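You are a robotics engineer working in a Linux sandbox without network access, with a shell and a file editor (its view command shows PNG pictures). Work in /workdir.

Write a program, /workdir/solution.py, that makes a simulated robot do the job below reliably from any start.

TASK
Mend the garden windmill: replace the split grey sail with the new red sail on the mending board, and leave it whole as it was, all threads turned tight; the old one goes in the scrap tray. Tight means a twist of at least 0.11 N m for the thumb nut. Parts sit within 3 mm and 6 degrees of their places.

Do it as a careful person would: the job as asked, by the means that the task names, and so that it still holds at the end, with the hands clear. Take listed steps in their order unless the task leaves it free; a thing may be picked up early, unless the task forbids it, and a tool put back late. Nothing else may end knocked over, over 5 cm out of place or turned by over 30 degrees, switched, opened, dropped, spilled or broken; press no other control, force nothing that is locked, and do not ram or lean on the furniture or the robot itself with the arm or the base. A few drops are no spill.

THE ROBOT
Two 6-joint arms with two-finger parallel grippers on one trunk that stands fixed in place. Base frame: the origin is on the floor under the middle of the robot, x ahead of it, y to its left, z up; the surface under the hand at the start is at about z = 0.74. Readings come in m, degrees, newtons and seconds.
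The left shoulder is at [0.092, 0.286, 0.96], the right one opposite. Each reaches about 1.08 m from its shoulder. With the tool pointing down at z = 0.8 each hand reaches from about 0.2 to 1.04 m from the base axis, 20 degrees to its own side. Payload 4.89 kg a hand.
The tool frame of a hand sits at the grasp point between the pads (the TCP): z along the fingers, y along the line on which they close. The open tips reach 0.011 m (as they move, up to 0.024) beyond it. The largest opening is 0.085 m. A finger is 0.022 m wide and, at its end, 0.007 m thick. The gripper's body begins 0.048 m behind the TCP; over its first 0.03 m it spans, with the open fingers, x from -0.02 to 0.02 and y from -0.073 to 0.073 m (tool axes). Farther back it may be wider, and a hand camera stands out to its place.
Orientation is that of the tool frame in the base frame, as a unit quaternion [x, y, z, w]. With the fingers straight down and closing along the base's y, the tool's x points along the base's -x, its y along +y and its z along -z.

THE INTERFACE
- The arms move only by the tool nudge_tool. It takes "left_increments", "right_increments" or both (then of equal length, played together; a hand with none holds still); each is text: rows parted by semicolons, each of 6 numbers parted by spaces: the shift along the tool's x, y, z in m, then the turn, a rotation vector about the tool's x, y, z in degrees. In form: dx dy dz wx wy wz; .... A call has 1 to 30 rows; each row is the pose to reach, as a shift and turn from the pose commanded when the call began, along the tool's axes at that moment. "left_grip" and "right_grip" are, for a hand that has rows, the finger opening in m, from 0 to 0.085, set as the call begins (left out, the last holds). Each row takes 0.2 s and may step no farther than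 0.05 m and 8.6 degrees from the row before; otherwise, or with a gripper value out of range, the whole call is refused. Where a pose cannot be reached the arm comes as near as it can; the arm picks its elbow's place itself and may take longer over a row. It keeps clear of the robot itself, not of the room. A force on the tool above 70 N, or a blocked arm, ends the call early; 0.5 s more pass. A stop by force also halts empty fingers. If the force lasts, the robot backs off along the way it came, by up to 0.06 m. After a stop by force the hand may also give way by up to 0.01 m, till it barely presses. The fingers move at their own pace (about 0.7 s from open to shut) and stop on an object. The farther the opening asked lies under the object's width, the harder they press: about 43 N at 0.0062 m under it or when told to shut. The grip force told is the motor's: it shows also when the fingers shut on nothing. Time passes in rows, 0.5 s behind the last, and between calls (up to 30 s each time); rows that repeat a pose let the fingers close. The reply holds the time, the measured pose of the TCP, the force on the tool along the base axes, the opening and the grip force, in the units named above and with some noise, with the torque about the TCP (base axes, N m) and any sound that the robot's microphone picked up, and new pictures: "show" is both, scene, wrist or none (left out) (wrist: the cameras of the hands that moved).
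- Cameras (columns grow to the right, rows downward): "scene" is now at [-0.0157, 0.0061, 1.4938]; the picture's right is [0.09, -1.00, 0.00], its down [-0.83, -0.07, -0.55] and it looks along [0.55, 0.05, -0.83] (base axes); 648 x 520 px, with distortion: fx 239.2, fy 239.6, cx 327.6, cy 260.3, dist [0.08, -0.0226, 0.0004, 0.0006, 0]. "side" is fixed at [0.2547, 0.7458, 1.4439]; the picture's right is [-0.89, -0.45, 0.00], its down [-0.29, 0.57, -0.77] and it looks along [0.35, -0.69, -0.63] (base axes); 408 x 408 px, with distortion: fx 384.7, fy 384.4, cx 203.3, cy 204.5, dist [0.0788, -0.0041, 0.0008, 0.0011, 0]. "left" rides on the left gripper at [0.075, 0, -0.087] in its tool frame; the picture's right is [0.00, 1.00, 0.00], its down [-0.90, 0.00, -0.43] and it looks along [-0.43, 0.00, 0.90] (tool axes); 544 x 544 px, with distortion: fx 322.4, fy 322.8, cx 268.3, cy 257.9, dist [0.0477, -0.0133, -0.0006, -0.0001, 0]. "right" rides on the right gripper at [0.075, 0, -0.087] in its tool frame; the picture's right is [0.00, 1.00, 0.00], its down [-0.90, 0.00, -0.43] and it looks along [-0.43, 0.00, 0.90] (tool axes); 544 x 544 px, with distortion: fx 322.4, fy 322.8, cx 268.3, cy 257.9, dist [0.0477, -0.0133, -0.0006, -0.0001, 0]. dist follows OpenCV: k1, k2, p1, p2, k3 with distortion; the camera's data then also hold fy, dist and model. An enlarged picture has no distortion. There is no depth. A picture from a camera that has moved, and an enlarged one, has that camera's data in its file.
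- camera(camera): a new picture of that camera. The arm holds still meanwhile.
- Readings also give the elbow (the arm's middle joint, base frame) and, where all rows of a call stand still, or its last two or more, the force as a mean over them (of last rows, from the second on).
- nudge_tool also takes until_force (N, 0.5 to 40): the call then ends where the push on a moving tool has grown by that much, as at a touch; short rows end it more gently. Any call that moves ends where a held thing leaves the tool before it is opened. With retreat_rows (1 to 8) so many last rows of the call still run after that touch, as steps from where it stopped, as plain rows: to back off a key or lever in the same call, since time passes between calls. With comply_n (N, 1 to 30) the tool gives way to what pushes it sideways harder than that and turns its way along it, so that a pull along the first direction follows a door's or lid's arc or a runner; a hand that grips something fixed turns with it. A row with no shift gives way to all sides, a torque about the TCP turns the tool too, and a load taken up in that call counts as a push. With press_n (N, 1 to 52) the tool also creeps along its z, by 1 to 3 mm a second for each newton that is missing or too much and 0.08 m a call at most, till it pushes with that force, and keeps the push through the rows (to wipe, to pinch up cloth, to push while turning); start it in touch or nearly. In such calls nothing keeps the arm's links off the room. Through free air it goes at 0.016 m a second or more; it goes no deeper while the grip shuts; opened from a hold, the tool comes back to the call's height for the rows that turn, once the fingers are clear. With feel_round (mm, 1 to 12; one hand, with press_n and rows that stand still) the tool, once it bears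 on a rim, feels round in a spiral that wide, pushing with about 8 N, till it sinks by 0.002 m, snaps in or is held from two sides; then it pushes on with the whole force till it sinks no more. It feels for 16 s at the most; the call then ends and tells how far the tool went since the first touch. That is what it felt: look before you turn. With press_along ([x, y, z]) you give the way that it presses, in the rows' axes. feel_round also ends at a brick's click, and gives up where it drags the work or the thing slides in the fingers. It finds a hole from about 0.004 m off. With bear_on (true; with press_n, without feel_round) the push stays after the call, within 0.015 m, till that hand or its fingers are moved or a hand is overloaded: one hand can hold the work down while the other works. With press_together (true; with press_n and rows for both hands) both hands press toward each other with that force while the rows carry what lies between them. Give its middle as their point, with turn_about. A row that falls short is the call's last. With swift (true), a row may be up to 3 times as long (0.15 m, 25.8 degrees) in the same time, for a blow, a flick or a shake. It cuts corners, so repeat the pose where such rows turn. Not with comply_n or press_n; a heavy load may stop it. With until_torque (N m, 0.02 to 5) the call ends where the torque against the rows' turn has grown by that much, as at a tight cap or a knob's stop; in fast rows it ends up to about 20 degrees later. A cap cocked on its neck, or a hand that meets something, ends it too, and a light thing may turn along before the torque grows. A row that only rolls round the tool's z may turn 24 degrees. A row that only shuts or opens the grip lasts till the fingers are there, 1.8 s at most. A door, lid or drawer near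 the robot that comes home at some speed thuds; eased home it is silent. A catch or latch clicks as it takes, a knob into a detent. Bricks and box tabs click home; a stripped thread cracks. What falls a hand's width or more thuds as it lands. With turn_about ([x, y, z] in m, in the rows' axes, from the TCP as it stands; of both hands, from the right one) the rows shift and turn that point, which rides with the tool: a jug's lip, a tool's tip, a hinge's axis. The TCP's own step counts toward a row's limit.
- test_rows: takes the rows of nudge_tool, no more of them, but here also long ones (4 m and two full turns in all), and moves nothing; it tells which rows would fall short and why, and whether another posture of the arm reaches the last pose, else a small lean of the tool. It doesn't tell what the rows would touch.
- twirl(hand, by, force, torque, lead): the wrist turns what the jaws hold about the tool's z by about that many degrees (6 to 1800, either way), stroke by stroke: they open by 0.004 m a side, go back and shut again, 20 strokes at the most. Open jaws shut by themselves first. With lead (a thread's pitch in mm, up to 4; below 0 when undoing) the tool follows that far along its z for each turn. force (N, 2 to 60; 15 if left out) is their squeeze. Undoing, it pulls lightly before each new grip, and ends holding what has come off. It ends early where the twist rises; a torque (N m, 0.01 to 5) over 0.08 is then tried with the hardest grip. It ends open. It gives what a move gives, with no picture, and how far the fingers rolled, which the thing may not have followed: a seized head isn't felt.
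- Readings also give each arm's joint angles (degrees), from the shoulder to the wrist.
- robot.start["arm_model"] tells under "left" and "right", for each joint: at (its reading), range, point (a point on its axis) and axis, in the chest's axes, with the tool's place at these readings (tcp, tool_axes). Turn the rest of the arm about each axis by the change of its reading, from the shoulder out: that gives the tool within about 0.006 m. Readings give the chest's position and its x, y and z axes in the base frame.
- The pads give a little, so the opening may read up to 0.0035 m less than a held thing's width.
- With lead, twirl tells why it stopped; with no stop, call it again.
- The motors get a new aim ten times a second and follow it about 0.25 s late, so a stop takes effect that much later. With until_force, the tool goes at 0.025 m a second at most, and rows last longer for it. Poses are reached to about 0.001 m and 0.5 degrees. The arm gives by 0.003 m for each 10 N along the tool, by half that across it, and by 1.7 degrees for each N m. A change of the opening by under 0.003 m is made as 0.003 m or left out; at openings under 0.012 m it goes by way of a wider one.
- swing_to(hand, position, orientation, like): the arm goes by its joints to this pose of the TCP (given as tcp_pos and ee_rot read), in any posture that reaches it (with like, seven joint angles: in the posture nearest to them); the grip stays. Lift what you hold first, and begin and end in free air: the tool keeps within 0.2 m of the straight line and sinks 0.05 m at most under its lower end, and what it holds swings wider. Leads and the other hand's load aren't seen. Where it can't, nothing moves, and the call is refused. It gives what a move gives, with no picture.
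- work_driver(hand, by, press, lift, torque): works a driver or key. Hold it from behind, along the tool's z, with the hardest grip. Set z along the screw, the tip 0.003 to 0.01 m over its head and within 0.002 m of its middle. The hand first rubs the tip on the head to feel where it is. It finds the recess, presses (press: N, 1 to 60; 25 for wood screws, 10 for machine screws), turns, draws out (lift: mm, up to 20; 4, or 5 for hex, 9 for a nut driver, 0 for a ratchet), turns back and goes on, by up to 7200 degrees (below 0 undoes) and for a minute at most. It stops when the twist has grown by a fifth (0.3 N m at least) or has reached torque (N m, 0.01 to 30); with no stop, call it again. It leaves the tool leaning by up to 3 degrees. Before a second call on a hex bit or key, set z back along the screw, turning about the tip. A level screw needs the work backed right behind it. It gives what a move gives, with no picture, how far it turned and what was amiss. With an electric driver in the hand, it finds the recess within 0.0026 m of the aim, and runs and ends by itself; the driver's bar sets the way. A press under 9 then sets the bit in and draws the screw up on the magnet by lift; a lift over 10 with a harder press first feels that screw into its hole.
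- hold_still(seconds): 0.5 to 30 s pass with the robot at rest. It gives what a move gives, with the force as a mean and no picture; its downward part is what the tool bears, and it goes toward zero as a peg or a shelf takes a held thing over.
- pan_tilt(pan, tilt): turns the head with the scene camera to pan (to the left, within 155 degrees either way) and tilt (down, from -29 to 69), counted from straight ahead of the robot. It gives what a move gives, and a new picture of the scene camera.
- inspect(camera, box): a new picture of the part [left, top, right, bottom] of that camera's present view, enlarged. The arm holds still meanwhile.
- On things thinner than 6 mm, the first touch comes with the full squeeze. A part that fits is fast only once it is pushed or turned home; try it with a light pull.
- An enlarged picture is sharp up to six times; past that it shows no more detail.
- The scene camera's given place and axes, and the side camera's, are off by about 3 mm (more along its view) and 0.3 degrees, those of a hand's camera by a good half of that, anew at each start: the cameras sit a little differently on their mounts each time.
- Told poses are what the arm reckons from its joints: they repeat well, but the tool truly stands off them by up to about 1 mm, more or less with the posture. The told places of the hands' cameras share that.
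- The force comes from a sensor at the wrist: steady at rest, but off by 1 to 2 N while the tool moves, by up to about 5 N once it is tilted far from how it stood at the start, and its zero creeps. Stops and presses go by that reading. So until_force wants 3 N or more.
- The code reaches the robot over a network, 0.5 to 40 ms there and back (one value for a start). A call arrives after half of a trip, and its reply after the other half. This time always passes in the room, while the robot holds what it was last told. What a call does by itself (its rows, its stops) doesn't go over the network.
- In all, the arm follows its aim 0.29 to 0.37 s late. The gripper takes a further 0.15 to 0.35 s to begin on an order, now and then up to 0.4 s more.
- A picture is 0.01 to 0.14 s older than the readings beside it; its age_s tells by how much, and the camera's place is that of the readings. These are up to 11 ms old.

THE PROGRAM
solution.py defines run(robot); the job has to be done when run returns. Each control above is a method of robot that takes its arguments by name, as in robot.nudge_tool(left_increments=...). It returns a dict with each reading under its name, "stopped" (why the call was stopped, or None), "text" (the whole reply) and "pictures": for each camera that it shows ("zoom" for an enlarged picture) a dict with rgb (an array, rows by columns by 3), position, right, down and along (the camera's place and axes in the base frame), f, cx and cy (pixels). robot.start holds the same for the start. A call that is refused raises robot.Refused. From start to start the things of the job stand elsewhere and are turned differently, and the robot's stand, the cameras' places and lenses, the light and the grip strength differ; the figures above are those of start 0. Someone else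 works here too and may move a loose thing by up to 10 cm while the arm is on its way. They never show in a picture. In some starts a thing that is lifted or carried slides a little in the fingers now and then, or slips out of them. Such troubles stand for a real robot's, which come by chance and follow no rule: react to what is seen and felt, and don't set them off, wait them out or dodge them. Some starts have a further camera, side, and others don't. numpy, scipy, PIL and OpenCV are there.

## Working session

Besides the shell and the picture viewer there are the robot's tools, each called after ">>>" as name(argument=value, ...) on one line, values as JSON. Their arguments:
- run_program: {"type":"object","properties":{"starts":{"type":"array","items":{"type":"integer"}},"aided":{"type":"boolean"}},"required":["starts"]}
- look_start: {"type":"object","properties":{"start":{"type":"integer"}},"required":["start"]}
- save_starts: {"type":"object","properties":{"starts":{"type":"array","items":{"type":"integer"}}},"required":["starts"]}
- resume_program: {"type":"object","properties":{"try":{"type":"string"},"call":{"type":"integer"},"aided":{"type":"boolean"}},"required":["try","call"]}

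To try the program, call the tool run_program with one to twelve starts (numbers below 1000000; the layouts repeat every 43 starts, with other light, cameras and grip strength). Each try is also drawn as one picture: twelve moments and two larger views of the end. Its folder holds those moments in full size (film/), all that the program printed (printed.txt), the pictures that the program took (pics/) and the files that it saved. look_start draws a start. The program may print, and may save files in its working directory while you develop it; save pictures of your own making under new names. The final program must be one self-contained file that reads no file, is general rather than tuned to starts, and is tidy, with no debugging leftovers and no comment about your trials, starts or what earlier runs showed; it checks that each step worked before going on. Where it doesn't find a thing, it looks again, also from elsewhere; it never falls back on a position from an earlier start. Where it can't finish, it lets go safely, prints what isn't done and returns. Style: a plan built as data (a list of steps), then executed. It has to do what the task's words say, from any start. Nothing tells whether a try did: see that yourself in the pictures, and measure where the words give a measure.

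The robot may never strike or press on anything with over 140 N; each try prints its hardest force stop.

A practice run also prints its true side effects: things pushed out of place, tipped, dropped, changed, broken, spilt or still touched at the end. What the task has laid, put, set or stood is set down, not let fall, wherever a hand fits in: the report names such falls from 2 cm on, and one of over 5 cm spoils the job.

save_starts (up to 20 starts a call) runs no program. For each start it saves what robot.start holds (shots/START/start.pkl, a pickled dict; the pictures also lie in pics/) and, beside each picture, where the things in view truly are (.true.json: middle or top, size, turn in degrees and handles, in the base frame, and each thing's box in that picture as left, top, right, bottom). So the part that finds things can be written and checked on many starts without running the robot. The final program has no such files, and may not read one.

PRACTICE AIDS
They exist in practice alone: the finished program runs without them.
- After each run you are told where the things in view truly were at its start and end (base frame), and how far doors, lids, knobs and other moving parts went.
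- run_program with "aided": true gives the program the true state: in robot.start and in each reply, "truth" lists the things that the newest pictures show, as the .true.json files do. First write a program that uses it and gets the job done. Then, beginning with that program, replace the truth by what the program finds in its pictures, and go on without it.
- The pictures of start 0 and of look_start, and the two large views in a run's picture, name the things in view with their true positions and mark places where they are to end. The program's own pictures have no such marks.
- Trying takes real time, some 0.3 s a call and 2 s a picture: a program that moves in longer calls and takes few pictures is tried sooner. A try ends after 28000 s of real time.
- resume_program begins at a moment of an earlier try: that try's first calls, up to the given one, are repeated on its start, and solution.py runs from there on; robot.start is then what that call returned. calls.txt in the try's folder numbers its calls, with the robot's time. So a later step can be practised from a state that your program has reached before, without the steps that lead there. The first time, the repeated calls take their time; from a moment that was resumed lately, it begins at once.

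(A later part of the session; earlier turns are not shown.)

```bash
cd /workdir && cat src/50_bench.py
```

```text
# ---------------------------------------------------------------- what is on the bench, and how to look for it

SEEN = 0.5  # the least agreement with which a thing counts as seen

# Ways to look at a point: yaw from the arm's own direction, and pitch.
ALL_ROUND = [(-75, 0), (0, 25), (75, 0), (-45, 10), (45, 10)]
TWO_SIDES = [(-60, 0), (60, 0), (0, 15), (0, -25)]
FROM_ABOVE = [(0, 0), (0, -25), (60, 0), (-60, 0)]


class Bench:
    """Keeps the poses of all things, moves the hands safely among them and finds them in pictures."""

    def __init__(self, robot):
        self.robot = robot
        self.arms = {side: Arm(robot, side) for side in ("left", "right")}
        self.scene = Camera(robot, "scene")
        self.hub, self.stake = Thing("windmill", HUB), Thing("stake", STAKE)
        self.board, self.surroundings = Thing("board", BOARD), Thing("surroundings", SURROUNDINGS)
        self.tray = Thing("scrap tray", TRAY, FIXTURE._replace(period=180))
        self.parts = {"nut": Thing("thumb nut", NUT, NUT_KIND, shift(z=39 * MM)),
                      "bead": Thing("green bead", BEAD, BEAD_KIND, shift(z=25 * MM)),
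                      "disc": Thing("yellow disc", DISC, DISC_KIND, shift(z=13 * MM)),
                      "old sail": Thing("split grey sail", GREY_SAIL, SAIL, sail_seat(0)),
                      "new sail": Thing("new red sail", RED_SAIL, SAIL, sail_seat(0))}
        others = [Thing("sail", shape, SAIL) for shape in (WHITE_SAIL, RED_SAIL, WHITE_SAIL)]
        self.things = [self.hub, self.stake, self.board, self.surroundings, self.tray, *self.parts.values(), *others]
        self.hub.local = np.eye(4)
        for quarter, sail in enumerate([self.parts["old sail"], *others]):
            sail.settle(sail_seat(quarter, SAIL_DROOP), self.hub)
        for name in ("nut", "bead", "disc"):
            self.parts[name].settle(self.parts[name].seat, self.hub)

    def windmill(self, with_sails):
        """The shape of the hub with what it carries now. The sails sit loosely, so exact fits leave them out."""
        pieces, blinds = [(HUB, np.eye(4))], []
        for thing in self.things:
            if thing.carrier is self.hub:
                (pieces if with_sails or thing.kind is not SAIL else blinds).append((thing.shape, thing.local))
        return assembled(pieces, blinds)

    def lying(self, besides=None):
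        """The things whose places are known and that no hand holds, without one thing and what it carries."""
        return [thing for thing in self.things
                if not (thing.lost or thing.carrier and (thing.carrier is not self.hub or self.hub.lost))
                and thing is not besides and (besides is None or thing.carrier is not besides)]

    def room(self, shape, pose, besides=None):
        things = self.lying(besides)
        if besides is not None and self.surroundings in things:
            if SURROUNDINGS.clearance(carry(inverse(self.surroundings.pose), besides.middle)) < 0.04:
                things.remove(self.surroundings)
        return min(room_between(shape, pose, thing.shape, thing.pose) for thing in things)

    # ---- moving about

    def raised(self, arm, tool):
        """The same pose, at least so high that the hand and its load clear everything on the board."""
        lowest = underside(arm.hand(), tool)
        if arm.load:
            lowest = min(lowest, underside(arm.load.shape, tool @ arm.load.local))
        return shift(z=max(0.0, self.ceiling - lowest)) @ tool

    @property
    def ceiling(self):
        return TABLE + 0.15 if self.hub.lost else self.hub.pose[2, 3] + STUD_TOP + 22 * MM

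    def travel(self, arm, target, grip=None, alone=True):
        """Goes up, across and down; when it is to work alone, the other arm first gets out of the way."""
        if alone:
            self.park(*(other for other in self.arms.values() if other is not arm))
        stops = [stop for stop, end in ((self.raised(arm, arm.pose), arm.pose), (self.raised(arm, target), target))
                 if distance(stop, end) > 2 * MM]
        arm.go(*stops, target, grip=grip)

    def park(self, *arms):
        for arm in arms:
            if distance(arm.pose, arm.home) > 0.02:
                self.travel(arm, arm.home, alone=False)

    # ---- taking pictures

    def screens(self, subject):
        fixed = (self.board, self.surroundings)
        return [(thing.shape, thing.pose) for thing in self.lying(subject) if thing not in fixed]

    def snap(self, arm, subject, point, size):
        """A view from a hand as it stands."""
        held = [(other.load.shape, other.load.pose) for other in self.arms.values() if other.load not in (None, subject)]
        hands = [(other.hand(whole=other is not arm), other.pose) for other in self.arms.values()]
        return arm.camera.enlarge(arm.pose @ arm.mount, point, size, self.screens(subject) + held + hands)

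    def look_round(self, arm, subject, point, size, angles, count):
        """Views of a point from the first so many of the angles that the arm can reach."""
        outward, views = unit((point - arm.pivots[0]) * (1, 1, 0)), []
        for yaw, pitch in angles:
            tool = tool_down(heading(outward) + yaw, pitch)
            eye = tool @ arm.mount
            for far, back in itertools.product(max(0.19, 1.15 * size) * np.array([1.0, 1.3]), (0.0, 0.03, 0.06, 0.09)):
                aside = 0.4 * far * eye[:3, 0] * bool(arm.load)
                pose = moved_to(tool, point - far * eye[:3, 2] - place(eye) - back * outward + aside)
                if arm.solve(pose) is not None and underside(arm.hand(), pose) > self.ceiling - 0.045 \
                        and self.room(arm.hand(), pose) > 0.02:
                    self.travel(arm, pose, grip=None if arm.load else 0.085)
                    views.append(self.snap(arm, subject, point, size))
                    break
            if len(views) == count:
                break
        return views

    def nearest_arm(self, point):
        return min(self.arms.values(), key=lambda arm: np.linalg.norm(point - arm.pivots[0]) - 0.1 * (arm.side == "right"))

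    def overviews(self, thing):
        """Wide views to search for a thing, each with the middle and the radius of its ground."""
        self.park(*self.arms.values())
        ground = place(self.board.pose)
        last = ground if thing.local is None else np.r_[thing.middle[:2], ground[2]]
        for centre, size in [(ground, 0.68)] if thing.local is None else [(last, 0.3), (ground, 0.68)]:
            view = self.scene.enlarge(camera_pose(self.scene.lens), centre, size, self.screens(thing))
            yield view, centre, 0.68 * size
        for centre in [last] + [carry(self.board.pose, (0, y, 0)) for y in (-0.25, 0.0, 0.25)]:
            for angles in ((0, -25), (60, 0)):
                for view in self.look_round(self.nearest_arm(centre), thing, centre, 0.3, [angles], 1):
                    yield view, centre, 0.2

    # ---- finding things

    def recognise(self, thing, shape, views, centre, radius, held=FREE):
        """The likeliest poses of a thing that lies about a centre, each with its agreement, the best first."""
        found = []
        for rough in scan(thing.kind, shape, views[0], centre, radius):
            if np.mean(views[0].shows(carry(rough, shape.points[::8]))) < 0.4:
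                continue
            pose = fit(shape, rough, views[:1], max(4.0, shape.size / 16 / MM), held)
            if len(views) > 1:
                pose = fit(shape, pose, views, 8, held)
            apart = all(room_between(shape, pose, other, at) > -6 * MM
                        for other, at in self.screens(thing) if other is not HUB)
            found.append((agreement(shape, pose, views) * apart, pose))
            if len(found) == 8:
                break
        return sorted(found, key=lambda entry: -entry[0])

    def find_windmill(self):
        """Finds the windmill roughly from the head, and the board from the way its stake lies."""
        self.park(*self.arms.values())
        shape = self.windmill(with_sails=True)
        level, held = (TABLE + 0.048, LEVEL) if self.board.lost else (underside(HUB, self.hub.pose), FLAT)
        for pan_tilt in (None, (0, 52), (25, 52), (-25, 52)):
            if pan_tilt:
                self.scene.lens = self.robot.pan_tilt(pan=pan_tilt[0], tilt=pan_tilt[1])["pictures"]["scene"]
            eye = camera_pose(self.scene.lens)
            centre = place(eye) + eye[:3, 2] * (level - eye[2, 3]) / eye[2, 2]
            view = self.scene.enlarge(eye, centre, 0.75, ())
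            share, pose = (self.recognise(self.hub, shape, [view], centre, 0.45, held) or [(0, None)])[0]
            if share > 0.7:
                self.hub.settle(pose)
                view.screens = [(shape, pose)]
                stakes = [moved_to(turn(Z, yaw), place(pose) - HUB_HEIGHT * Z) for yaw in np.arange(0, 360, 1.5)]
                stake = max(stakes, key=lambda stake: np.mean(view.match(view.edges_of(STAKE, stake), 4 * MM)[1]))
                self.stake.settle(fit(STAKE, stake, [view], 5, held=[0, 1] + FLAT))
                if self.board.lost:
                    self.board.settle(self.stake.pose)
                    self.surroundings.settle(self.stake.pose)
                return
        raise Trouble("the windmill is not to be seen")

    def calibrate(self, side):
        """Views the windmill from three sides, which shows where a hand's camera truly sits.

        The left hand's view of the room then counts, and the other cameras are made to agree with it.
        """
        arm = self.arms[side]
        views = self.look_round(arm, self.hub, carry(self.hub.pose, 0.03 * Z), 0.125, ALL_ROUND, 3)
        shape = self.windmill(with_sails=False)
        pose = fit(self.windmill(with_sails=True), self.hub.pose, views, 16, LEVEL)
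        before = [view.pose for view in views]
        pose = fit(shape, pose, views, 6, LEVEL, calibrate=True)
        if len(views) < 3 or agreement(shape, pose, views) < SEEN:
            self.hub.lose()
            raise Trouble("the %s camera does not show the windmill clearly" % side)
        arm.camera.offset += place(inverse(before[0]) @ views[0].pose)
        moved = place(pose) - place(self.hub.pose)
        if side == "left":
            self.scene.bias += moved
            self.hub.settle(pose)
            for thing in (self.stake, self.board, self.surroundings):
                thing.settle(shift(*moved) @ thing.pose)
        else:
            arm.camera.bias -= moved * (1 if np.linalg.norm(moved) < 6 * MM else Z)
            arm.rest()

    def locate(self, thing):
        """Searches for a loose thing from afar, then measures its pose from two sides.

        A part that was lost over its seat may have fallen into it, so that is looked at first.
        """
        held = FLAT if thing is self.tray else FREE
        fallen = thing.local is not None and thing is not self.tray
        if fallen and self.off_seat(thing) < 0.03:
            seat = carry(self.hub.pose @ thing.seat, thing.shape.middle)
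            if self.confirm(thing, seat + 0.008 * Z, held):
                return
        for view, centre, radius in self.overviews(thing):
            tried = []
            for level in (centre, centre + 0.07 * Z) if fallen else (centre,):
                for share, rough in self.recognise(thing, thing.shape, [view], level, radius, held):
                    eye, middle = place(view.pose), carry(rough, thing.shape.middle)
                    point = eye + (middle - eye) * (level[2] + 0.01 - eye[2]) / (middle[2] - eye[2])
                    if share > 0.7 and len(tried) < 3 and all(np.linalg.norm(point - old) > 0.03 for old in tried):
                        tried.append(point)
                        if self.confirm(thing, point, held):
                            return
        raise Trouble("the %s is not to be seen" % thing.name)

    def off_seat(self, thing):
        """How far a part's middle is from the upright line through its seat."""
        return np.linalg.norm((thing.middle - carry(self.hub.pose @ thing.seat, thing.shape.middle))[:2])

    def confirm(self, thing, point, held):
        views = self.look_round(self.nearest_arm(point), thing, point, thing.shape.size + 0.06, TWO_SIDES, 2)
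        found = self.recognise(thing, thing.shape, views, point - 0.01 * Z, 0.04, held) if len(views) == 2 else []
        if found and found[0][0] > SEEN:
            thing.settle(thing.righted(found[0][1]))
            if thing.seat is not None and self.off_seat(thing) < 4 * MM and thing.middle[2] > self.hub.pose[2, 3] - 0.01:
                thing.settle(thing.pose, self.hub)
        return not thing.lost

    def recheck(self, arm, thing):
        """Looks whether a thing still lies where it did, and follows a small shift."""
        shape = self.windmill(with_sails=False) if thing is self.hub else thing.shape
        view = self.snap(arm, thing, carry(thing.pose, shape.middle), shape.size + 0.02)
        pose = thing.pose
        for widest in (3, 10):
            pose = fit(self.windmill(with_sails=True) if thing is self.hub else shape, pose, [view], widest, FLAT)
            pose = fit(shape, pose, [view], 1.5, FLAT)
            if agreement(shape, pose, [view]) > SEEN:
                thing.settle(pose)
                return view
        thing.lose()
        raise Trouble("the %s is no longer where it was" % thing.name)

    def peek(self, arm, thing, tool):
        """Rechecks a thing from a pose near tool in which the hand's load does not hide it."""
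        aside = 0.035 + 0.3 * thing.shape.size
        for (ahead, more), side in itertools.product(((0.06, 0), (0.02, 0.015), (-0.02, 0.025), (-0.06, 0.03)), (1, -1)):
            level = tool_down(heading(-tool[:3, 0]))
            pose = self.raised(arm, moved_to(tool, thing.middle - level[:3, :3] @ (ahead, side * (aside + more), 0)))
            pose = shift(z=0.9 * max(0.0, thing.shape.size - 0.13)) @ pose
            if arm.solve(pose) is not None and self.room(arm.hand(), pose) > 0.012:
                self.travel(arm, pose)
                self.recheck(arm, thing)
                return

    def measure(self, arm, thing, widest):
        """Measures a thing that may have sunk or tipped by widest (mm); tells if it could."""
        view = self.snap(arm, thing, thing.middle, thing.shape.size + 0.025)
        pose = fit(thing.shape, thing.pose, [view], widest)
        seen = agreement(thing.shape, pose, [view]) > SEEN
        if seen:
            thing.settle(pose, thing.carrier)
        return seen

    def see_held(self, thing, arm=None):
        """Measures how a thing sits in the fingers, by its own hand's camera or another's; tells if it could."""
        view = self.snap(arm or thing.carrier, thing, thing.middle, thing.shape.size + 0.025)
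        tool = thing.carrier.pose
        pads = carry(tool, 0.018 * Z)
        slides = [np.eye(4)] + [shift(z=-drop * MM) @ about(pads, turn(tool[:3, 1], tip))
                                for drop, tip in itertools.product((0, 5), (0, 10, -10, 22, -22))]
        best = (0.0, None)
        for slide in slides:
            pose = fit(thing.shape, slide @ thing.pose, [view], 5)
            best = max(best, (agreement(thing.shape, pose, [view]), pose), key=lambda entry: entry[0])
            if best[0] > 0.8:
                break
        if best[0] > SEEN:
            thing.settle(best[1], thing.carrier)
        return best[0] > SEEN
```

```bash
cd /workdir && cat src/60_hands.py
```

```text
# ---------------------------------------------------------------- taking things and putting them down

STANDOFF = 45 * MM    # from how far the open fingers come
FIRM_REACH = 60 * MM  # how far from its peg a sail may be held to be pushed home
MOST_LEAN = 62        # degrees that the fingers may be from pointing down

# Where a thing may go: poses on a host, how deep it sinks in there, and whether it is a close fit.
Spot = namedtuple("Spot", "host poses depth fitted most_lean")

# Free places on the board to both sides of the stake, in mm.
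PLACES = [(90, 170), (-85, 180), (90, 250), (-85, 260), (-105, 10), (115, 10), (-30, -270), (-30, -150)]

# Sideways tries, in mm, for a part that does not drop in at once.
FUMBLES = [(0, 0), (0, 0), (0.7, 0), (-0.7, 0), (0, 0.7), (0, -0.7), (1.4, 0), (-1.4, 0),
           (0.9, 0.9), (-0.9, -0.9), (0.9, -0.9), (-0.9, 0.9)]


def opened(grip):
    return hand_shape(round((grip.width + grip.play) / MM))


def shut(grip):
    return hand_shape(round(grip.width / MM) + 2)


def backed(tool, by=STANDOFF):
    return tool @ shift(z=-by)


class Hands(Bench):
    """Plans grips, and takes things from one place to another."""

    def aside(self, thing, attitudes):
        """Places on the board, other than where a thing is now, for it to lie in one of these attitudes."""
        here = carry(inverse(self.board.pose), thing.middle)[:2] / MM
        poses = [laid(thing.shape, turn(Z, yaw) @ attitude, np.array([x, y, 3]) * MM)
                 for x, y in PLACES if math.dist((x, y), here) > 20
                 for yaw in range(0, 360, 90) for attitude in attitudes]
        return Spot(self.board, poses, 10 * MM, False, MOST_LEAN)

    def scrap(self, thing):
        places = ((0, 0), (0, 18), (0, -18), (12, 22), (-12, 22), (12, -22), (-12, -22))
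        poses = [laid(thing.shape, turn(Z, yaw) @ rest, np.array([x, y, 4]) * MM)
                 for rest, in thing.kind.rests for x, y in places for yaw in (0, 180)]
        return Spot(self.tray, poses, 28 * MM, False, 50)

    def seat(self, thing):
        if thing.kind is SAIL:
            return Spot(self.hub, [thing.seat], 18 * MM, True, 50)
        poses = [turn(Z, yaw) @ thing.seat for yaw in range(0, 360, 45)]
        return Spot(self.hub, poses, STUD_TOP - thing.seat[2, 3], True, 50)

    # ---- planning

    def grip_cost(self, arm, thing, pose, grip, most_lean=MOST_LEAN):
        """How awkward a grip is for a thing at a pose; infinite where the hand has no room or no reach."""
        tool = pose @ grip.pose
        if lean(tool) > most_lean:
            return math.inf
        room = math.inf
        for shape, at in ((shut(grip), tool), *((opened(grip), backed(tool, by)) for by in (0, 0.02, STANDOFF))):
            room = min(room, self.room(shape, at, thing))
            if room < 1 * MM:
                return math.inf
        above = shift(z=max(0.0, self.ceiling + 0.05 - tool[2, 3])) @ tool
        if any(arm.solve(at) is None for at in (tool, backed(tool), above)):
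            return math.inf
        return (lean(tool) / 25) ** 2 + (max(0.0, 3.5 - room / MM) / 2) ** 2

    def berth(self, arm, thing, grip, spot):
        """The cost and the pose on its host of the best place in a spot, for a thing held so."""
        best = (math.inf, None)
        if spot.fitted and np.linalg.norm(place(grip.pose)) > FIRM_REACH:
            return best
        for rank, local in enumerate(spot.poses):
            pose = spot.host.pose @ local
            roll = angle_between((pose @ grip.pose)[:3, 0], arm.pose[:3, 0] if arm.load else arm.home[:3, 0])
            cost = roll / 400 + 0.04 * rank * (not spot.fitted)
            if cost > best[0] or lean(pose @ grip.pose) > spot.most_lean:
                continue
            if not spot.fitted:
                room = min(self.room(thing.shape, shift(z=up * MM) @ pose, thing) for up in (12, 30, 48, 66))
                if room < 5 * MM:
                    continue
                cost += max(0.0, 10 - room / MM) / 5
            cost += self.grip_cost(arm, thing, pose, grip, spot.most_lean)
            best = min(best, (cost, local), key=lambda entry: entry[0])
        return best

    @staticmethod
    def sound_grips(thing, pose):
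        """The grips from above, for a thing at a pose, whose fingers touch it only where they should."""
        for grip in sorted(thing.kind.grips, key=lambda grip: grip.cost + (lean(pose @ grip.pose) / 25) ** 2):
            if lean(pose @ grip.pose) < MOST_LEAN and room_between(shut(grip), grip.pose, thing.shape, np.eye(4)) > 0 \
                    and room_between(opened(grip), backed(grip.pose, 0.02), thing.shape, np.eye(4)) > 2 * MM:
                yield grip

    def direct_grip(self, arm, thing, spot):
        """The best grip with which one arm can both take a thing and put it in a spot, or None."""
        choices = []
        for grip in self.sound_grips(thing, thing.pose):
            if any(lean(spot.host.pose @ local @ grip.pose) < spot.most_lean for local in spot.poses):
                cost = grip.cost + self.grip_cost(arm, thing, thing.pose, grip)
                cost += self.berth(arm, thing, grip, spot)[0] if cost < math.inf else 0
                roll = angle_between((thing.pose @ grip.pose)[:3, 0], arm.home[:3, 0])
                if cost < math.inf:
                    choices.append((cost + roll / 1000, grip))
                if len(choices) == 12:
                    break
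        return min(choices, key=lambda entry: entry[0])[1] if choices else None

    def meeting(self, giver, giving, taker, taking, thing):
        """A pose of a thing in the air at which one hand can take it from the other, or None."""
        one, other = giving.pose[:3, 2], taking.pose[:3, 2]
        ways = ((shut(giving), giving.pose, opened(taking), taking.pose), (opened(giving), giving.pose, shut(taking), taking.pose))
        if not 65 < angle_between(one, other) < 155 or any(
                room_between(still, at, moving, backed(to, by)) < 4 * MM
                for way in ways for still, at, moving, to in (way, way[2:] + way[:2]) for by in (0, 0.02)):
            return None
        across, up = unit(one - other) * (1 if giver.side == "right" else -1), -unit(one + other)
        attitude = inverse(frame([np.cross(across, up), across, up], (place(giving.pose) + place(taking.pose)) / 2))
        for (x, y), yaw, tip in itertools.product(((-0.06, -0.16), (-0.12, -0.05), (-0.12, 0.1)), (0, 25, -25), (0, -20, 20)):
            pose = moved_to(turn(Z, yaw) @ turn(Y, tip), carry(self.board.pose, (x, y, 0.21))) @ attitude
            if all(arm.solve(at) is not None and self.room(opened(grip), at, thing) > 0.02
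                   for arm, grip in ((giver, giving), (taker, taking))
                   for at in (pose @ grip.pose, backed(pose @ grip.pose, 0.08))):
                return pose
        return None

    def relay(self, giver, taker, thing, spot):
        """Grips for both hands, and a meeting pose, for a thing that no hand can turn far enough alone."""
        givings = [(grip.cost + self.grip_cost(giver, thing, thing.pose, grip), grip)
                   for grip in self.sound_grips(thing, thing.pose)]
        takings = [(grip.cost + self.berth(taker, thing, grip, spot)[0], grip)
                   for grip in itertools.islice(self.sound_grips(thing, spot.host.pose @ spot.poses[0]), 60)]
        pairs = [(a + b + (angle_between(giving.pose[:3, 2], taking.pose[:3, 2]) / 60 - 1.5) ** 2, giving, taking)
                 for a, giving in givings for b, taking in takings if a + b < math.inf]
        for _, giving, taking in sorted(pairs, key=lambda entry: entry[0]):
            pose = self.meeting(giver, giving, taker, taking, thing)
            if pose is not None:
                return giving, taking, pose
        return None

    # ---- doing

    def reach(self, arm, tool):
        """Brings the open fingers round a thing, from the standoff."""
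        arm.go(backed(tool, 22 * MM), pace=15 * MM)
        if arm.feel(tool, pace=4 * MM, force=6):
            raise Trouble("the %s fingers met something" % arm.side)

    def seize(self, arm, thing, grip):
        self.reach(arm, thing.pose @ grip.pose)
        arm.grasp(grip.width)
        arm.load = thing
        thing.settle(arm.pose @ inverse(grip.pose), arm)

    def release(self, arm, host=None):
        """Opens the fingers and draws them back."""
        thing, arm.load = arm.load, None
        if thing.carrier is arm:
            thing.settle(thing.pose, host)
        arm.set_gap(arm.width + NARROW)
        arm.go(backed(arm.aim), pace=12 * MM)

    def loosen(self, arm, thing, host):
        """Begins to lift a gripped thing off its host, which must stay down.

        A sail that droops in a socket is wedged there, so it is levelled first.
        """
        pose, start = thing.pose, arm.aim
        socketed = thing.kind is SAIL and angle_between(pose[:3, 2], Z) < 5.5
        for more in (0.7, 2.0, -0.5):
            tilt = (SAIL_DROOP + more) * socketed
            level = about(carry(pose, -9 * MM * Z), turn(pose[:3, 1], -tilt)) @ start
            if host is None:
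                arm.play([level] * 2)
                return
            if not arm.tug(*(shift(z=up * MM) @ level for up in (0, 4, 10))):
                return
        self.release(arm, host)
        raise Trouble("the %s does not come free" % thing.name)

    def pick(self, arm, thing, grip):
        host = thing.carrier
        self.travel(arm, backed(thing.pose @ grip.pose), grip.width + grip.play)
        self.recheck(arm, host or thing)
        self.seize(arm, thing, grip)
        clear = max(0.04, self.seat(thing).depth + 0.012) + arm.aim[2, 3]
        self.loosen(arm, thing, host)
        arm.go(shift(z=clear - arm.aim[2, 3]) @ arm.aim, pace=8 * MM)
        self.see_held(thing)

    def hand_over(self, giver, taker, thing, giving, taking, pose):
        self.pick(giver, thing, giving)
        self.travel(giver, pose @ inverse(thing.local))
        self.travel(taker, backed(pose @ taking.pose, 0.07), taking.width + taking.play, alone=False)
        if not self.see_held(thing, taker):
            raise Trouble("the %s hand cannot make out the %s" % (taker.side, thing.name))
        self.seize(taker, thing, taking)
        self.release(giver)
        self.see_held(thing)

    def pick_for(self, arms, thing, spot):
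        """Picks a thing up with the first of the arms that can then put it in a spot; tells whether one could."""
        for arm in arms:
            grip = self.direct_grip(arm, thing, spot)
            if grip:
                self.pick(arm, thing, grip)
                return True
        return False

    def take(self, thing, spot, side):
        """Gets a thing into a hand so that it can go to a spot: the named hand if that will do.

        A sail that lies awkwardly is passed from hand to hand. Failing that, a thing is first laid down anew.
        """
        arms = sorted(self.arms.values(), key=lambda arm: arm.side != side)
        for _ in range(4):
            if thing.lost:
                self.locate(thing)
            if self.pick_for(arms, thing, spot):
                return
            for giver, taker in (arms, arms[::-1]) if thing.kind is SAIL else ():
                plan = self.relay(giver, taker, thing, spot)
                if plan:
                    self.hand_over(giver, taker, thing, *plan)
                    return
            if not any(self.pick_for(arms, thing, self.aside(thing, rest)) for rest in thing.kind.rests):
                break
            self.set_down(thing)
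            thing.lose()
        thing.lose()
        raise Trouble("no hand can take hold of the %s" % thing.name)

    def held_berth(self, thing, spot):
        arm = thing.carrier
        return self.berth(arm, thing, Grip(inverse(thing.local), arm.width, NARROW, 0), spot)[1]

    def lower(self, thing, spot):
        """Takes a held thing to a spot and lowers it till it rests there; the fingers stay shut."""
        arm, goal = thing.carrier, self.held_berth(thing, spot)
        if goal is None:
            raise Trouble("there is no room for the %s on the %s" % (thing.name, spot.host.name))

        def tool(height, x=0.0, y=0.0):
            return shift(z=height) @ spot.host.pose @ goal @ shift(x * MM, y * MM) @ inverse(thing.local)

        def down():
            return arm.pose[2, 3] - tool(0)[2, 3] < (3 if spot.fitted else 8) * MM

        if spot.host is not self.board:
            self.peek(arm, spot.host, tool(spot.depth))
        self.travel(arm, tool(spot.depth + 12 * MM))
        for x, y in FUMBLES if spot.fitted else FUMBLES[:1]:
            if not self.see_held(thing) and spot.fitted:
                raise Trouble("the %s cannot be made out in the fingers" % thing.name)
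            arm.go(tool(spot.depth + 3 * MM, x, y), pace=8 * MM, trust=0)
            if not arm.feel(tool(-9 * MM, x, y), pace=(1.5 if spot.fitted else 2.5) * MM):
                raise Trouble("the %s found nothing to rest on" % thing.name)
            if spot.fitted and thing.kind is not SAIL and not down():
                arm.feel_round()
            if down():
                return
            arm.trim(1.0)
            arm.go(tool(spot.depth + 12 * MM, x, y), pace=8 * MM, trust=0)
        raise Trouble("the %s does not go down into its place" % thing.name)

    def set_down(self, thing):
        """Lays a held thing on the board, in the best rest that its grip allows."""
        arm = thing.carrier
        spots = [self.aside(thing, rest) for rest in (*thing.kind.rests, [thing.pose])]
        self.lower(thing, next((spot for spot in spots if self.held_berth(thing, spot) is not None), spots[0]))
        self.release(arm)

    def fetch(self, thing, spot, side):
        """Sees to it that a hand holds a thing in a way that suits a spot."""
        if isinstance(thing.carrier, Arm) and not (self.see_held(thing) and self.held_berth(thing, spot) is not None):
            self.set_down(thing)
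            thing.lose()
        if not isinstance(thing.carrier, Arm):
            self.take(thing, spot, side)
        return thing.carrier
```

```bash
cd /workdir && cat src/70_job.py; ls src; cat src/00* 2>/dev/null
```

```text
# ---------------------------------------------------------------- the steps of the job

STROKE = 225  # degrees for each turn of the wrist: a whole number of the nut's flats
SNUG, TIGHT = 0.06, 0.165  # N m; the task asks for 0.11 at the least


class Job(Hands):
    """Each step begins from what is known now, so it can be tried again after a trouble."""

    def survey(self):
        if self.hub.lost:
            self.find_windmill()

    def reach_nut(self, arm, way):
        """Brings the open fingers round the nut on its stud, with the wrist wound up to turn it one way."""
        nut = self.parts["nut"]
        nut.local = turn(Z, heading(nut.local[:3, 0])) @ shift(z=nut.local[2, 3])
        level = [grip for grip in nut.kind.grips if lean(grip.pose) < 1 and grip.cost == 0]

        def best():
            return max(level, key=lambda grip: arm.roll_left(nut.pose @ grip.pose, way))

        self.travel(arm, backed(nut.pose @ best().pose), level[0].width + WIDE)
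        view = self.recheck(arm, self.hub)
        poses = [fit(NUT, nut.pose @ turn(Z, yaw), [view], 3, held=[0, 1] + LEVEL) for yaw in (0, 15, -15)]
        pose = max(poses, key=lambda pose: agreement(NUT, pose, [view]))
        if agreement(NUT, pose, [view]) < SEEN:
            nut.lose()
            raise Trouble("the nut is not on its stud")
        nut.settle(pose, self.hub)
        grip = best()
        arm.go(backed(nut.pose @ grip.pose))
        self.reach(arm, nut.pose @ grip.pose)
        return grip

    def turn_nut(self, arm, degrees, **options):
        """Turns the gripped nut, following its thread."""
        nut, start = self.parts["nut"], arm.joints[5]
        stopped = arm.stroke(place(self.hub.pose), degrees, THREAD_PITCH * degrees / 360, **options)
        if nut.carrier is self.hub:
            turned = math.copysign(arm.joints[5] - start, degrees)
            nut.local = shift(z=THREAD_PITCH * turned / 360) @ turn(Z, turned) @ nut.local
        return stopped

    @staticmethod
    def nut_holds(arm, *pulls):
        arm.rest()
        return arm.tug(*(shift(z=pull * MM) @ arm.aim for pull in pulls))

    def undo_nut(self, side):
        arm, nut = self.arms[side], self.parts["nut"]
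        if nut.lost:
            self.locate(nut)
        if nut.carrier is not self.hub:
            return
        grip = self.reach_nut(arm, 1)
        for _ in range(16):
            arm.grasp(grip.width)
            self.turn_nut(arm, STROKE)
            if nut.local[2, 3] > STUD_TOP - 2.2 * MM and not self.nut_holds(arm, 3.5, 7):
                arm.load = nut
                nut.settle(shift(z=7 * MM) @ nut.pose, arm)
                arm.go(shift(z=12 * MM) @ arm.aim)
                return
            arm.set_gap(grip.width + WIDE)
            arm.stroke(place(self.hub.pose), -STROKE)
        raise Trouble("the nut does not come off")

    def set_aside(self, name, side):
        thing = self.parts[name]
        if isinstance(thing.carrier, Arm):
            self.see_held(thing)
        else:
            self.take(thing, self.aside(thing, [UPRIGHT]), side)
        arm = thing.carrier
        self.set_down(thing)
        self.recheck(arm, thing)

    def discard(self, name, side):
        thing = self.parts[name]
        if self.tray.lost:
            self.locate(self.tray)
        if thing.lost:
            self.locate(thing)
        if not self.in_tray(thing):
            arm = self.fetch(thing, self.scrap(thing), side)
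            self.lower(thing, self.scrap(thing))
            self.release(arm)
            self.travel(arm, shift(z=0.08) @ arm.pose, grip=0.085)
            self.see_in_tray(arm, thing)

    def see_in_tray(self, arm, thing):
        self.recheck(arm, self.tray)
        if not (self.measure(arm, thing, 12) and self.in_tray(thing)):
            thing.lose()
            raise Trouble("the %s is not to be seen in the tray" % thing.name)

    def in_tray(self, thing):
        corners = carry(inverse(self.tray.pose) @ thing.pose, thing.shape.corners)
        return thing.carrier is None and np.all(np.abs(corners[:, :2]) < (0.085, 0.06))

    def mount(self, name, side):
        thing = self.parts[name]
        if thing.lost:
            self.locate(thing)
        if not self.in_place(thing):
            arm = self.fetch(thing, self.seat(thing), side)
            self.lower(thing, self.seat(thing))
            self.release(arm)
            self.recheck(arm, self.hub)
            if not (self.measure(arm, thing, 5) and self.in_place(thing)):
                thing.lose()
                raise Trouble("the %s is not to be seen in its place" % thing.name)
        thing.settle(self.hub.pose @ (sail_seat(0, SAIL_DROOP) if thing.kind is SAIL else thing.seat), self.hub)

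    def in_place(self, thing):
        if isinstance(thing.carrier, Arm):
            return False
        off = inverse(self.hub.pose @ thing.seat) @ thing.pose
        if thing.kind is SAIL:
            point, askew = np.zeros(3), np.linalg.norm(rotation_vector(off))
        else:
            point, askew = thing.shape.middle, abs(wrapped(angle_between(off[:3, 2], Z), 180))
        return np.linalg.norm(carry(off, point) - point) < 3 * MM and askew < 6

    def start_nut(self, side):
        """Sets the nut on the stud's tip and turns it till its thread has caught."""
        nut = self.parts["nut"]
        if nut.lost:
            self.locate(nut)
        if nut.carrier is self.hub and angle_between(nut.pose[:3, 2], Z) < 8:
            return
        poses = [turn(Z, yaw) @ shift(z=STUD_TOP - 1 * MM) for yaw in range(0, 360, 45)]
        arm = self.fetch(nut, Spot(self.hub, poses, 1 * MM, True, 10), side)
        wound = max(poses, key=lambda pose: arm.roll_left(self.hub.pose @ pose @ inverse(nut.local), -1))
        self.lower(nut, Spot(self.hub, [wound], 1 * MM, True, 12))
        arm.play([shift(z=-0.7 * MM) @ arm.aim] * 2)
        self.turn_nut(arm, -280)
        if not self.nut_holds(arm, 3):
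            raise Trouble("the nut's thread has not caught")
        self.release(arm, self.hub)

    def tighten_nut(self, side):
        """Runs the nut down, then turns it on by small steps; the twist counts against that of the open hand."""
        arm = self.arms[side]
        if self.parts["nut"].carrier is not self.hub:
            self.start_nut(side)
        grip = self.reach_nut(arm, -1)
        wound, idle, twist = arm.joints[5], arm.moment[2], 0.0
        for _ in range(20):
            arm.grasp(grip.width)
            if twist > SNUG or self.turn_nut(arm, -STROKE, pace=12.0, until_torque=SNUG):
                for step in range(16):
                    self.turn_nut(arm, -3)
                    twist = arm.moment[2] - idle
                    if twist > TIGHT or (step > 1 and twist < SNUG / 2):
                        break
            strained = arm.moment[2]
            arm.set_gap(grip.width + WIDE)
            idle = arm.moment[2]
            if twist > TIGHT and strained - idle > TIGHT - 0.02:
                arm.go(backed(arm.aim), pace=12 * MM)
                return
            arm.stroke(place(self.hub.pose), 45 * ((abs(arm.joints[5] - wound) + 5) // 45))
        raise Trouble("the nut does not get tight")

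    def check_windmill(self, side):
        """Goes round the windmill till the parts that show from above are seen in their places."""
        arm, unseen = self.arms[side], [self.parts[name] for name in ("new sail", "disc", "nut")]
        for angles in TWO_SIDES + ALL_ROUND:
            if self.look_round(arm, self.hub, carry(self.hub.pose, (0.03, 0, 0.02)), 0.17, [angles], 1):
                self.recheck(arm, self.hub)
                unseen = [thing for thing in unseen if not (self.measure(arm, thing, 4) and self.in_place(thing))]
            if not unseen:
                return
        raise Trouble("the %s is not to be seen in its place" % unseen[0].name)

    def check_tray(self, name, side):
        arm, thing = self.arms[side], self.parts[name]
        self.discard(name, side)
        self.look_round(arm, thing, thing.middle, 0.19, FROM_ABOVE, 1)
        self.see_in_tray(arm, thing)

    def clear_hands(self):
        for arm in self.arms.values():
            if arm.load:
                self.set_down(arm.load)
        self.park(*self.arms.values())

    def recover(self):
        """After a trouble, opens any fingers that carry nothing, and draws them back."""
        for arm in self.arms.values():
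            arm.rest()
            if not arm.load and distance(arm.pose, arm.home) > 0.02:
                arm.aim = arm.pose.copy()
                arm.set_gap(max(arm.gap, arm.width) + NARROW)
                arm.go(backed(arm.pose, 0.03), pace=10 * MM)
        self.survey()


# ---------------------------------------------------------------- the plan

PLAN = [
    ("find the windmill", Job.survey),
    ("calibrate the left camera", Job.calibrate, "left"),
    ("calibrate the right camera", Job.calibrate, "right"),
    ("undo the thumb nut", Job.undo_nut, "left"),
    ("set the thumb nut aside", Job.set_aside, "nut", "left"),
    ("set the green bead aside", Job.set_aside, "bead", "left"),
    ("set the yellow disc aside", Job.set_aside, "disc", "left"),
    ("put the split sail in the scrap tray", Job.discard, "old sail", "right"),
    ("fit the new sail", Job.mount, "new sail", "right"),
    ("put the yellow disc back", Job.mount, "disc", "left"),
    ("put the green bead back", Job.mount, "bead", "left"),
    ("start the thumb nut on its thread", Job.start_nut, "left"),
    ("turn the thumb nut tight", Job.tighten_nut, "left"),
    ("see that the windmill is whole", Job.check_windmill, "left"),
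    ("see that the split sail lies in the tray", Job.check_tray, "old sail", "right"),
    ("clear the hands", Job.clear_hands),
]
TRIES = 5


def perform(job, title, step, *details):
    """Carries out one step of the plan, trying again after a trouble; tells whether it worked."""
    for attempt in range(TRIES):
        try:
            if attempt:
                job.recover()
            step(job, *details)
            return True
        except Exception as trouble:
            print("%s: %s" % (title, trouble))
    return False


def run(robot):
    job = Job(robot)
    for number, entry in enumerate(PLAN):
        if not perform(job, *entry):
            perform(job, "let go", Job.clear_hands)
            print("Not done: " + "; ".join(title for title, *_ in PLAN[number:]))
            return
    print("The windmill is mended.")
10_geometry.py
20_shapes.py
25_parts.py
30_vision.py
40_arm.py
50_bench.py
60_hands.py
70_job.py
```

```bash
cd /workdir && cat dev/tail.py dev/replay.py dev/t_ag.py dev/summ.py dev/ed.py build.py; ls runs/017; ls runs/017/* | head -30; nproc
```

```text
# ======== dev harness
import pickle, time, sys, os, traceback
np.set_printoptions(precision=2, suppress=True, linewidth=200)
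_LOG = open("log.txt", "w"); _S = dict(n=0, truth={}, clock=0.0, t0=time.time(), k=0, pics=[])
def _log(*a): print(*a, file=_LOG); _LOG.flush()
_NAMES = {"thumb nut": "thumb nut", "green bead": "green spacer bead", "yellow disc": "yellow face disc", "split grey sail": "split grey sail",
          "new red sail": "red sail", "scrap tray": "scrap tray", "windmill": "windmill hub"}
class _Proxy:
    def __init__(s, robot): s.r = robot; s.start = robot.start; s.Refused = robot.Refused
    def __getattr__(s, name):
        def call(**k):
            rep = getattr(s.r, name)(**k); _S["n"] += 1
            if rep.get("truth"): _S["truth"] = rep["truth"]
            if name == "inspect":
                _S["pics"].append(rep["pictures"]["zoom"]); return rep
            _S["clock"] = rep.get("clock", _S["clock"])
            side = "left" if "left_increments" in k else "right" if "right_increments" in k else _S.get("side", "left"); _S["side"] = side
            rows = k.get(side + "_increments", "").count(";") + 1
            opt = {a.replace(side + "_", ""): np.round(b, 4).tolist() for a, b in k.items() if not a.endswith("increments")}
            _log("  #%d t%.0f %s %s r%d" % (_S["n"], _S["clock"], name[:5], side[0], rows), opt or "", "p", np.array(rep[side + "_tcp_pos"]) * 1e3, "f", np.array(rep.get(side + "_mean force", rep[side + "_ft_force"])),
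                 "mz", rep[side + "_moment"][2], "g", round(rep[side + "_finger_gap"] * 1e3, 1), "j6", rep[side + "_joint angles"][-1], "STOP " + rep["stopped"].replace("the force on the tool changed by as much as was asked; the commanded pose now lies on the row's line, as far along as the tool got", "touch")[15:110] if rep["stopped"] else "",
                 [(a, b) for a, b in rep.items() if "sound" in a or "heard" in a] or "")
            if "feel_round" in k: _log("   TEXT", " | ".join(l for l in rep["text"].split("\n") if not l.startswith(("left_", "right_", "clock", "chest", "head"))))
            return rep
        return call
_vinit = View.__init__
def _vi(s, picture, *a): _vinit(s, picture, *a); s.rgb = picture["rgb"]; s.no = _S["n"]; s.best = -1
View.__init__ = _vi
_agree = agreement
def agreement(shape, pose, views):
    a = _agree(shape, pose, views); _S["last"] = a
    for v in views:
        if a > v.best or getattr(v, "shape", None) is not shape:
            v.k = getattr(v, "k", 0) + (getattr(v, "shape", shape) is not shape); v.best = a; v.shape = shape
            im = v.rgb.copy(); p, _, _, o = v.edges_of(shape, pose)
            for u, oo in zip(v.project(p)[0], o): cv2.circle(im, tuple(int(x * 16) for x in u), 16, (0, 255, 255) if oo else (0, 80, 255), -1, cv2.LINE_AA, 4)
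            cv2.putText(im, "%d %.2f" % (v.no, a), (4, 40), 0, 0.8, (255, 0, 255), 2)
            cv2.imwrite("fit_%03d_%d.jpg" % (v.no, v.k), im[:, :, ::-1])
    _log("     agree %.2f %s <- %s" % (a, [v.no for v in views], sys._getframe(1).f_code.co_name))
    return a
_settle = Thing.settle
def _st(s, pose, carrier=None):
    old = None if s.local is None else s.pose
    _settle(s, pose, carrier)
    if _S["n"] and s.name in _NAMES:
        mid = place(s.pose) - 0.012 * Z if s.name == "windmill" else s.middle
        T = [np.array(t["centre"]) for t in _S["truth"] if t["name"] == _NAMES[s.name]]
        err = min((mid - t for t in T), key=np.linalg.norm) * 1e3 if T else ""
        _log("    SET", s.name, "<-", sys._getframe(1).f_code.co_name, mid * 1e3, Rotation.from_matrix(s.pose[:3, :3]).as_euler("ZYX", degrees=True).round(1), "err", err,
             "d", "" if old is None else (place(s.pose) - place(old)) * 1e3, "" if not isinstance(carrier, Arm) else "inhand %s %s" % (place(s.local) * 1e3, rotation_vector(turn(Y, 180) @ s.local).round(1)))
Thing.settle = _st
def _wrap(entry):
    title, step, *d = entry
    def f(job, *a):
        _log("STEP", title, "call", _S["n"], "clock", _S["clock"], "real %.0f" % (time.time() - _S["t0"]))
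        try: return step(job, *a)
        except Exception as e: _log("TROUBLE", repr(e), "" if isinstance(e, Trouble) else traceback.format_exc()); raise
        finally:
            state = {t.name + str(i): (getattr(t.carrier, "side", getattr(t.carrier, "name", None)), t.local, t.lost) for i, t in enumerate(job.things)}
            state["cams"] = [(c.offset, c.bias) for c in (job.scene, job.arms["left"].camera, job.arms["right"].camera)]
            state["widths"] = [a.width for a in job.arms.values()]; state["call"] = _S["n"]; state["after"] = title
            _S.setdefault("states", []).append(state); pickle.dump(_S["states"], open("states.pkl", "wb"))
    return (title, f, *d)
PLAN[:] = [_wrap(e) for e in PLAN]
_run = run
def run(robot):
    if "RESUME" in globals():
        st = RESUME; _S["n"] = st["call"]; init = Job.__init__
        robot.start["pictures"] = {n: robot.camera(camera=n)["pictures"][n] for n in ("scene", "left", "right")}
        robot.start.setdefault("arm_model", st["arm_model"]); _S["n"] += 3
        def again(job, r):
            init(job, r)
            for c, (o, b) in zip((job.scene, job.arms["left"].camera, job.arms["right"].camera), st["cams"]): c.offset, c.bias = np.array(o), np.array(b)
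            for a, w in zip(job.arms.values(), st["widths"]): a.note(r.start); a.aim = a.pose.copy(); a.width = w
            for i, t in enumerate(job.things):
                c, l, t.lost = st[t.name + str(i)]; t.local = None if l is None else np.array(l)
                t.carrier = job.hub if c == "windmill" else job.arms.get(c)
                if c in job.arms: job.arms[c].load = t
        Job.__init__ = again
        del PLAN[:[e[0] for e in PLAN].index(st["after"]) + 1]
    if "UNTIL" in globals(): del PLAN[[e[0] for e in PLAN].index(UNTIL) + 1:]
    _run(_Proxy(robot))
    _log("END clock", _S["clock"], "real %.0f" % (time.time() - _S["t0"]))
exec(open('dev/base2.py').read())
import re
SH={'thumb nut':NUT,'green bead':BEAD,'yellow disc':DISC,'split grey sail':GREY_SAIL,'new red sail':RED_SAIL}
def samples(run):
    L=open(f'runs/{run}/log.txt').read().split('\n'); cams=pickle.load(open(f'runs/{run}/states.pkl','rb'))[-1]['cams']
    st=pickle.load(open('shots/0/start.pkl','rb')); mount=Arm(R(0),'left').mount
    gap={'l':85,'r':85}; side='l'; no=None; hub=None; last={}
    for l in L:
        m=re.match(r'\s+#\d+ t\d+ \S+ (.) .* g ([\d.]+) j6',l)
        if m: side=m[1]; gap[side]=float(m[2])
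        m=re.match(r'\s+agree ([\d.]+) \[(\d+)\]',l)
        if m: no=int(m[2])
        m=re.match(r'\s+SET (.*) <- (\S+) \[([^\]]*)\] \[([^\]]*)\] err (\[[^\]]*\])?',l)
        if m:
            P=np.eye(4); P[:3,:3]=Rotation.from_euler('ZYX',np.array(m[4].split(),float),degrees=True).as_matrix(); mid=np.array(m[3].split(),float)*MM
            if m[1]=='windmill': hub=moved_to(P,mid+0.012*Z)
            if m[1] in SH:
                sh=SH[m[1]]; P[:3,3]=mid-P[:3,:3]@sh.middle
                if m[2] in('recheck','see_held','measure','reach_nut') and m[5]:
                    yield dict(run=run,no=no,name=m[1],fn=m[2],shape=sh,pose=P,err=np.array(m[5][1:-1].split(),float),gap=gap[side],cam=cams[1+(side=='r')],hub=hub,mount=mount)
def view_of(s):
    pic=load(s['run'],s['no']); eye=camera_pose(pic); tool=shift(*s['cam'][1])@eye@inverse(s['mount'])
    v=View(pic,shift(*s['cam'][1])@eye@shift(*s['cam'][0]),[(hand_shape(round(s['gap']),False),tool),(HUB,s['hub'])]); v.rgb=pic['rgb']; v.tool=tool; return v
exec(open('dev/replay.py').read())
from collections import defaultdict
rng=np.random.default_rng(0); res=defaultdict(list); neg=defaultdict(list)
for run in sorted(os.path.basename(d) for d in glob.glob('runs/017_*'))[int(sys.argv[1])::2]:
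    for s in samples(run):
        if np.linalg.norm(s['err'])>3.5 or s['name'] not in sys.argv[2]: continue
        v=view_of(s); P=fit(s['shape'],s['pose'],[v],1); a=agreement(s['shape'],P,[v]); res[s['name'],s['fn']].append((a,run[9:],s['no']))
        for k in range(2):
            d=rng.uniform(0,360); Q=fit(s['shape'],shift(*(0.016*carry(turn(Z,d),X)))@P,[v],5,FLAT)
            if np.linalg.norm(carry(Q,s['shape'].middle)-carry(P,s['shape'].middle))>5*MM: neg[s['name'],s['fn']].append(agreement(s['shape'],Q,[v]))
for k,r in sorted(res.items()): r.sort(); print(k,len(r),'min',['%.2f %s#%d'%x for x in r[:2]],'med %.2f'%r[len(r)//2][0],'NEG max',np.round(sorted(neg[k])[-3:],2))
"""summ.py RUNPREFIX : anomalies per run"""
import sys,glob,re,numpy as np
for d in sorted(glob.glob(f'/workdir/runs/{sys.argv[1]}*/log.txt')):
    L=open(d).read().split('\n'); out=[]; step=''; ag=1; low=[]; tw=''
    for i,l in enumerate(L):
        if l.startswith('STEP'): step=l[5:].split(' call')[0]
        m=re.match(r'\s+agree ([\d.]+) \[(.*)\] <- (\S+)',l)
        if m:
            ag=max(ag,float(m[1])) if L[i-1].lstrip().startswith('agree') and m[2] in L[i-1] else float(m[1])
            if not (L[i+1].lstrip().startswith('agree') and m[2] in L[i+1]) and ag<0.65 and m[3]!='recognise': low.append('%s@%s=%.2f'%(m[3][:8],m[2],ag))
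        n=re.match(r'\s+#(\d+)',l)
        if n: no=n[1]
        if l.startswith('TROUBLE'): out.append('#%s [%s] %s'%(no,step[:22],l[16:120]))
        m=re.match(r'\s+SET (.*) <- (\S+) .* err \[([^\]]*)\] d (\[[^\]]*\])?',l)
        if m and m[2] in('see_held','recheck','confirm','calibrate','mount','reach_nut'):
            e=np.array(m[3].split(),float); dd=np.array(m[4][1:-1].split(),float) if m[4] else np.zeros(3)
            if np.linalg.norm(e[:2])>2.2 or abs(e[2])>4: out.append('#%s err %s %s %s'%(no,m[1],m[2],e))
            elif np.linalg.norm(dd)>3 and m[2] not in('calibrate','confirm'): out.append('#%s moved %s %s %s'%(no,m[1],m[2],dd))
        if 'feel_round' in l: out.append('#%s spiral'%no)
        if step.startswith('fit the new') and 'touch' in l: out.append('#%s sail touch'%no)
        if step.startswith('turn the thumb') and "'grip'" in l and 'mz' in L[i-1]: tw=re.search(r'mz (\S+)',L[i-1])[1]
    print(d.split('/')[-2],[l for l in L if l.startswith('END')],'twist',tw,'LOW',' '.join(low[:8])); print('   '+'; '.join(out[:int(sys.argv[2]) if len(sys.argv)>2 else 14]))
def sub(f,a,b,n=1):
    f='/workdir/src/'+f; s=open(f).read(); assert s.count(a)==n,(f,a,s.count(a)); open(f,'w').write(s.replace(a,b))
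def between(f,a,b,new):
    f='/workdir/src/'+f; s=open(f).read(); i=s.index(a); j=s.index(b,i) if b else len(s); open(f,'w').write(s[:i]+new+s[j:])
"""build.py [clean | dev [until TITLE] [resume RUN TITLE] [extra FILE]]"""
import sys,glob,pickle,numpy as np
a=sys.argv[1:]
src=''.join(open(f).read() for f in sorted(glob.glob('/workdir/src/*.py')))
if a and a[0]=='dev':
    if 'extra' in a: src+=open(a[a.index('extra')+1]).read()
    src+=open('/workdir/dev/tail.py').read()
    if 'until' in a: src+='\nUNTIL=%r\n'%a[a.index('until')+1]
    if 'resume' in a:
        run,title=a[a.index('resume')+1:a.index('resume')+3]
        st=[s for s in pickle.load(open(f'/workdir/runs/{run}/states.pkl','rb')) if s['after']==title][-1]
        n=int(run.split('start')[1])%43
        st['arm_model']=pickle.load(open(f'/workdir/shots/{n}/start.pkl','rb'))['arm_model']
        def plain(x):
            if isinstance(x,np.ndarray): return x.tolist()
            if isinstance(x,(list,tuple)): return [plain(y) for y in x]
            if isinstance(x,dict): return {k:plain(v) for k,v in x.items()}
            return x.item() if isinstance(x,np.generic) else x
        src+='\nRESUME=%r\n'%plain(st); print('resume call',st['call'])
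open('/workdir/solution.py','w').write(src); compile(src,'solution.py','exec')
2ls: cannot access 'runs/017': No such file or directory
ls: cannot access 'runs/017/*': No such file or directory
```

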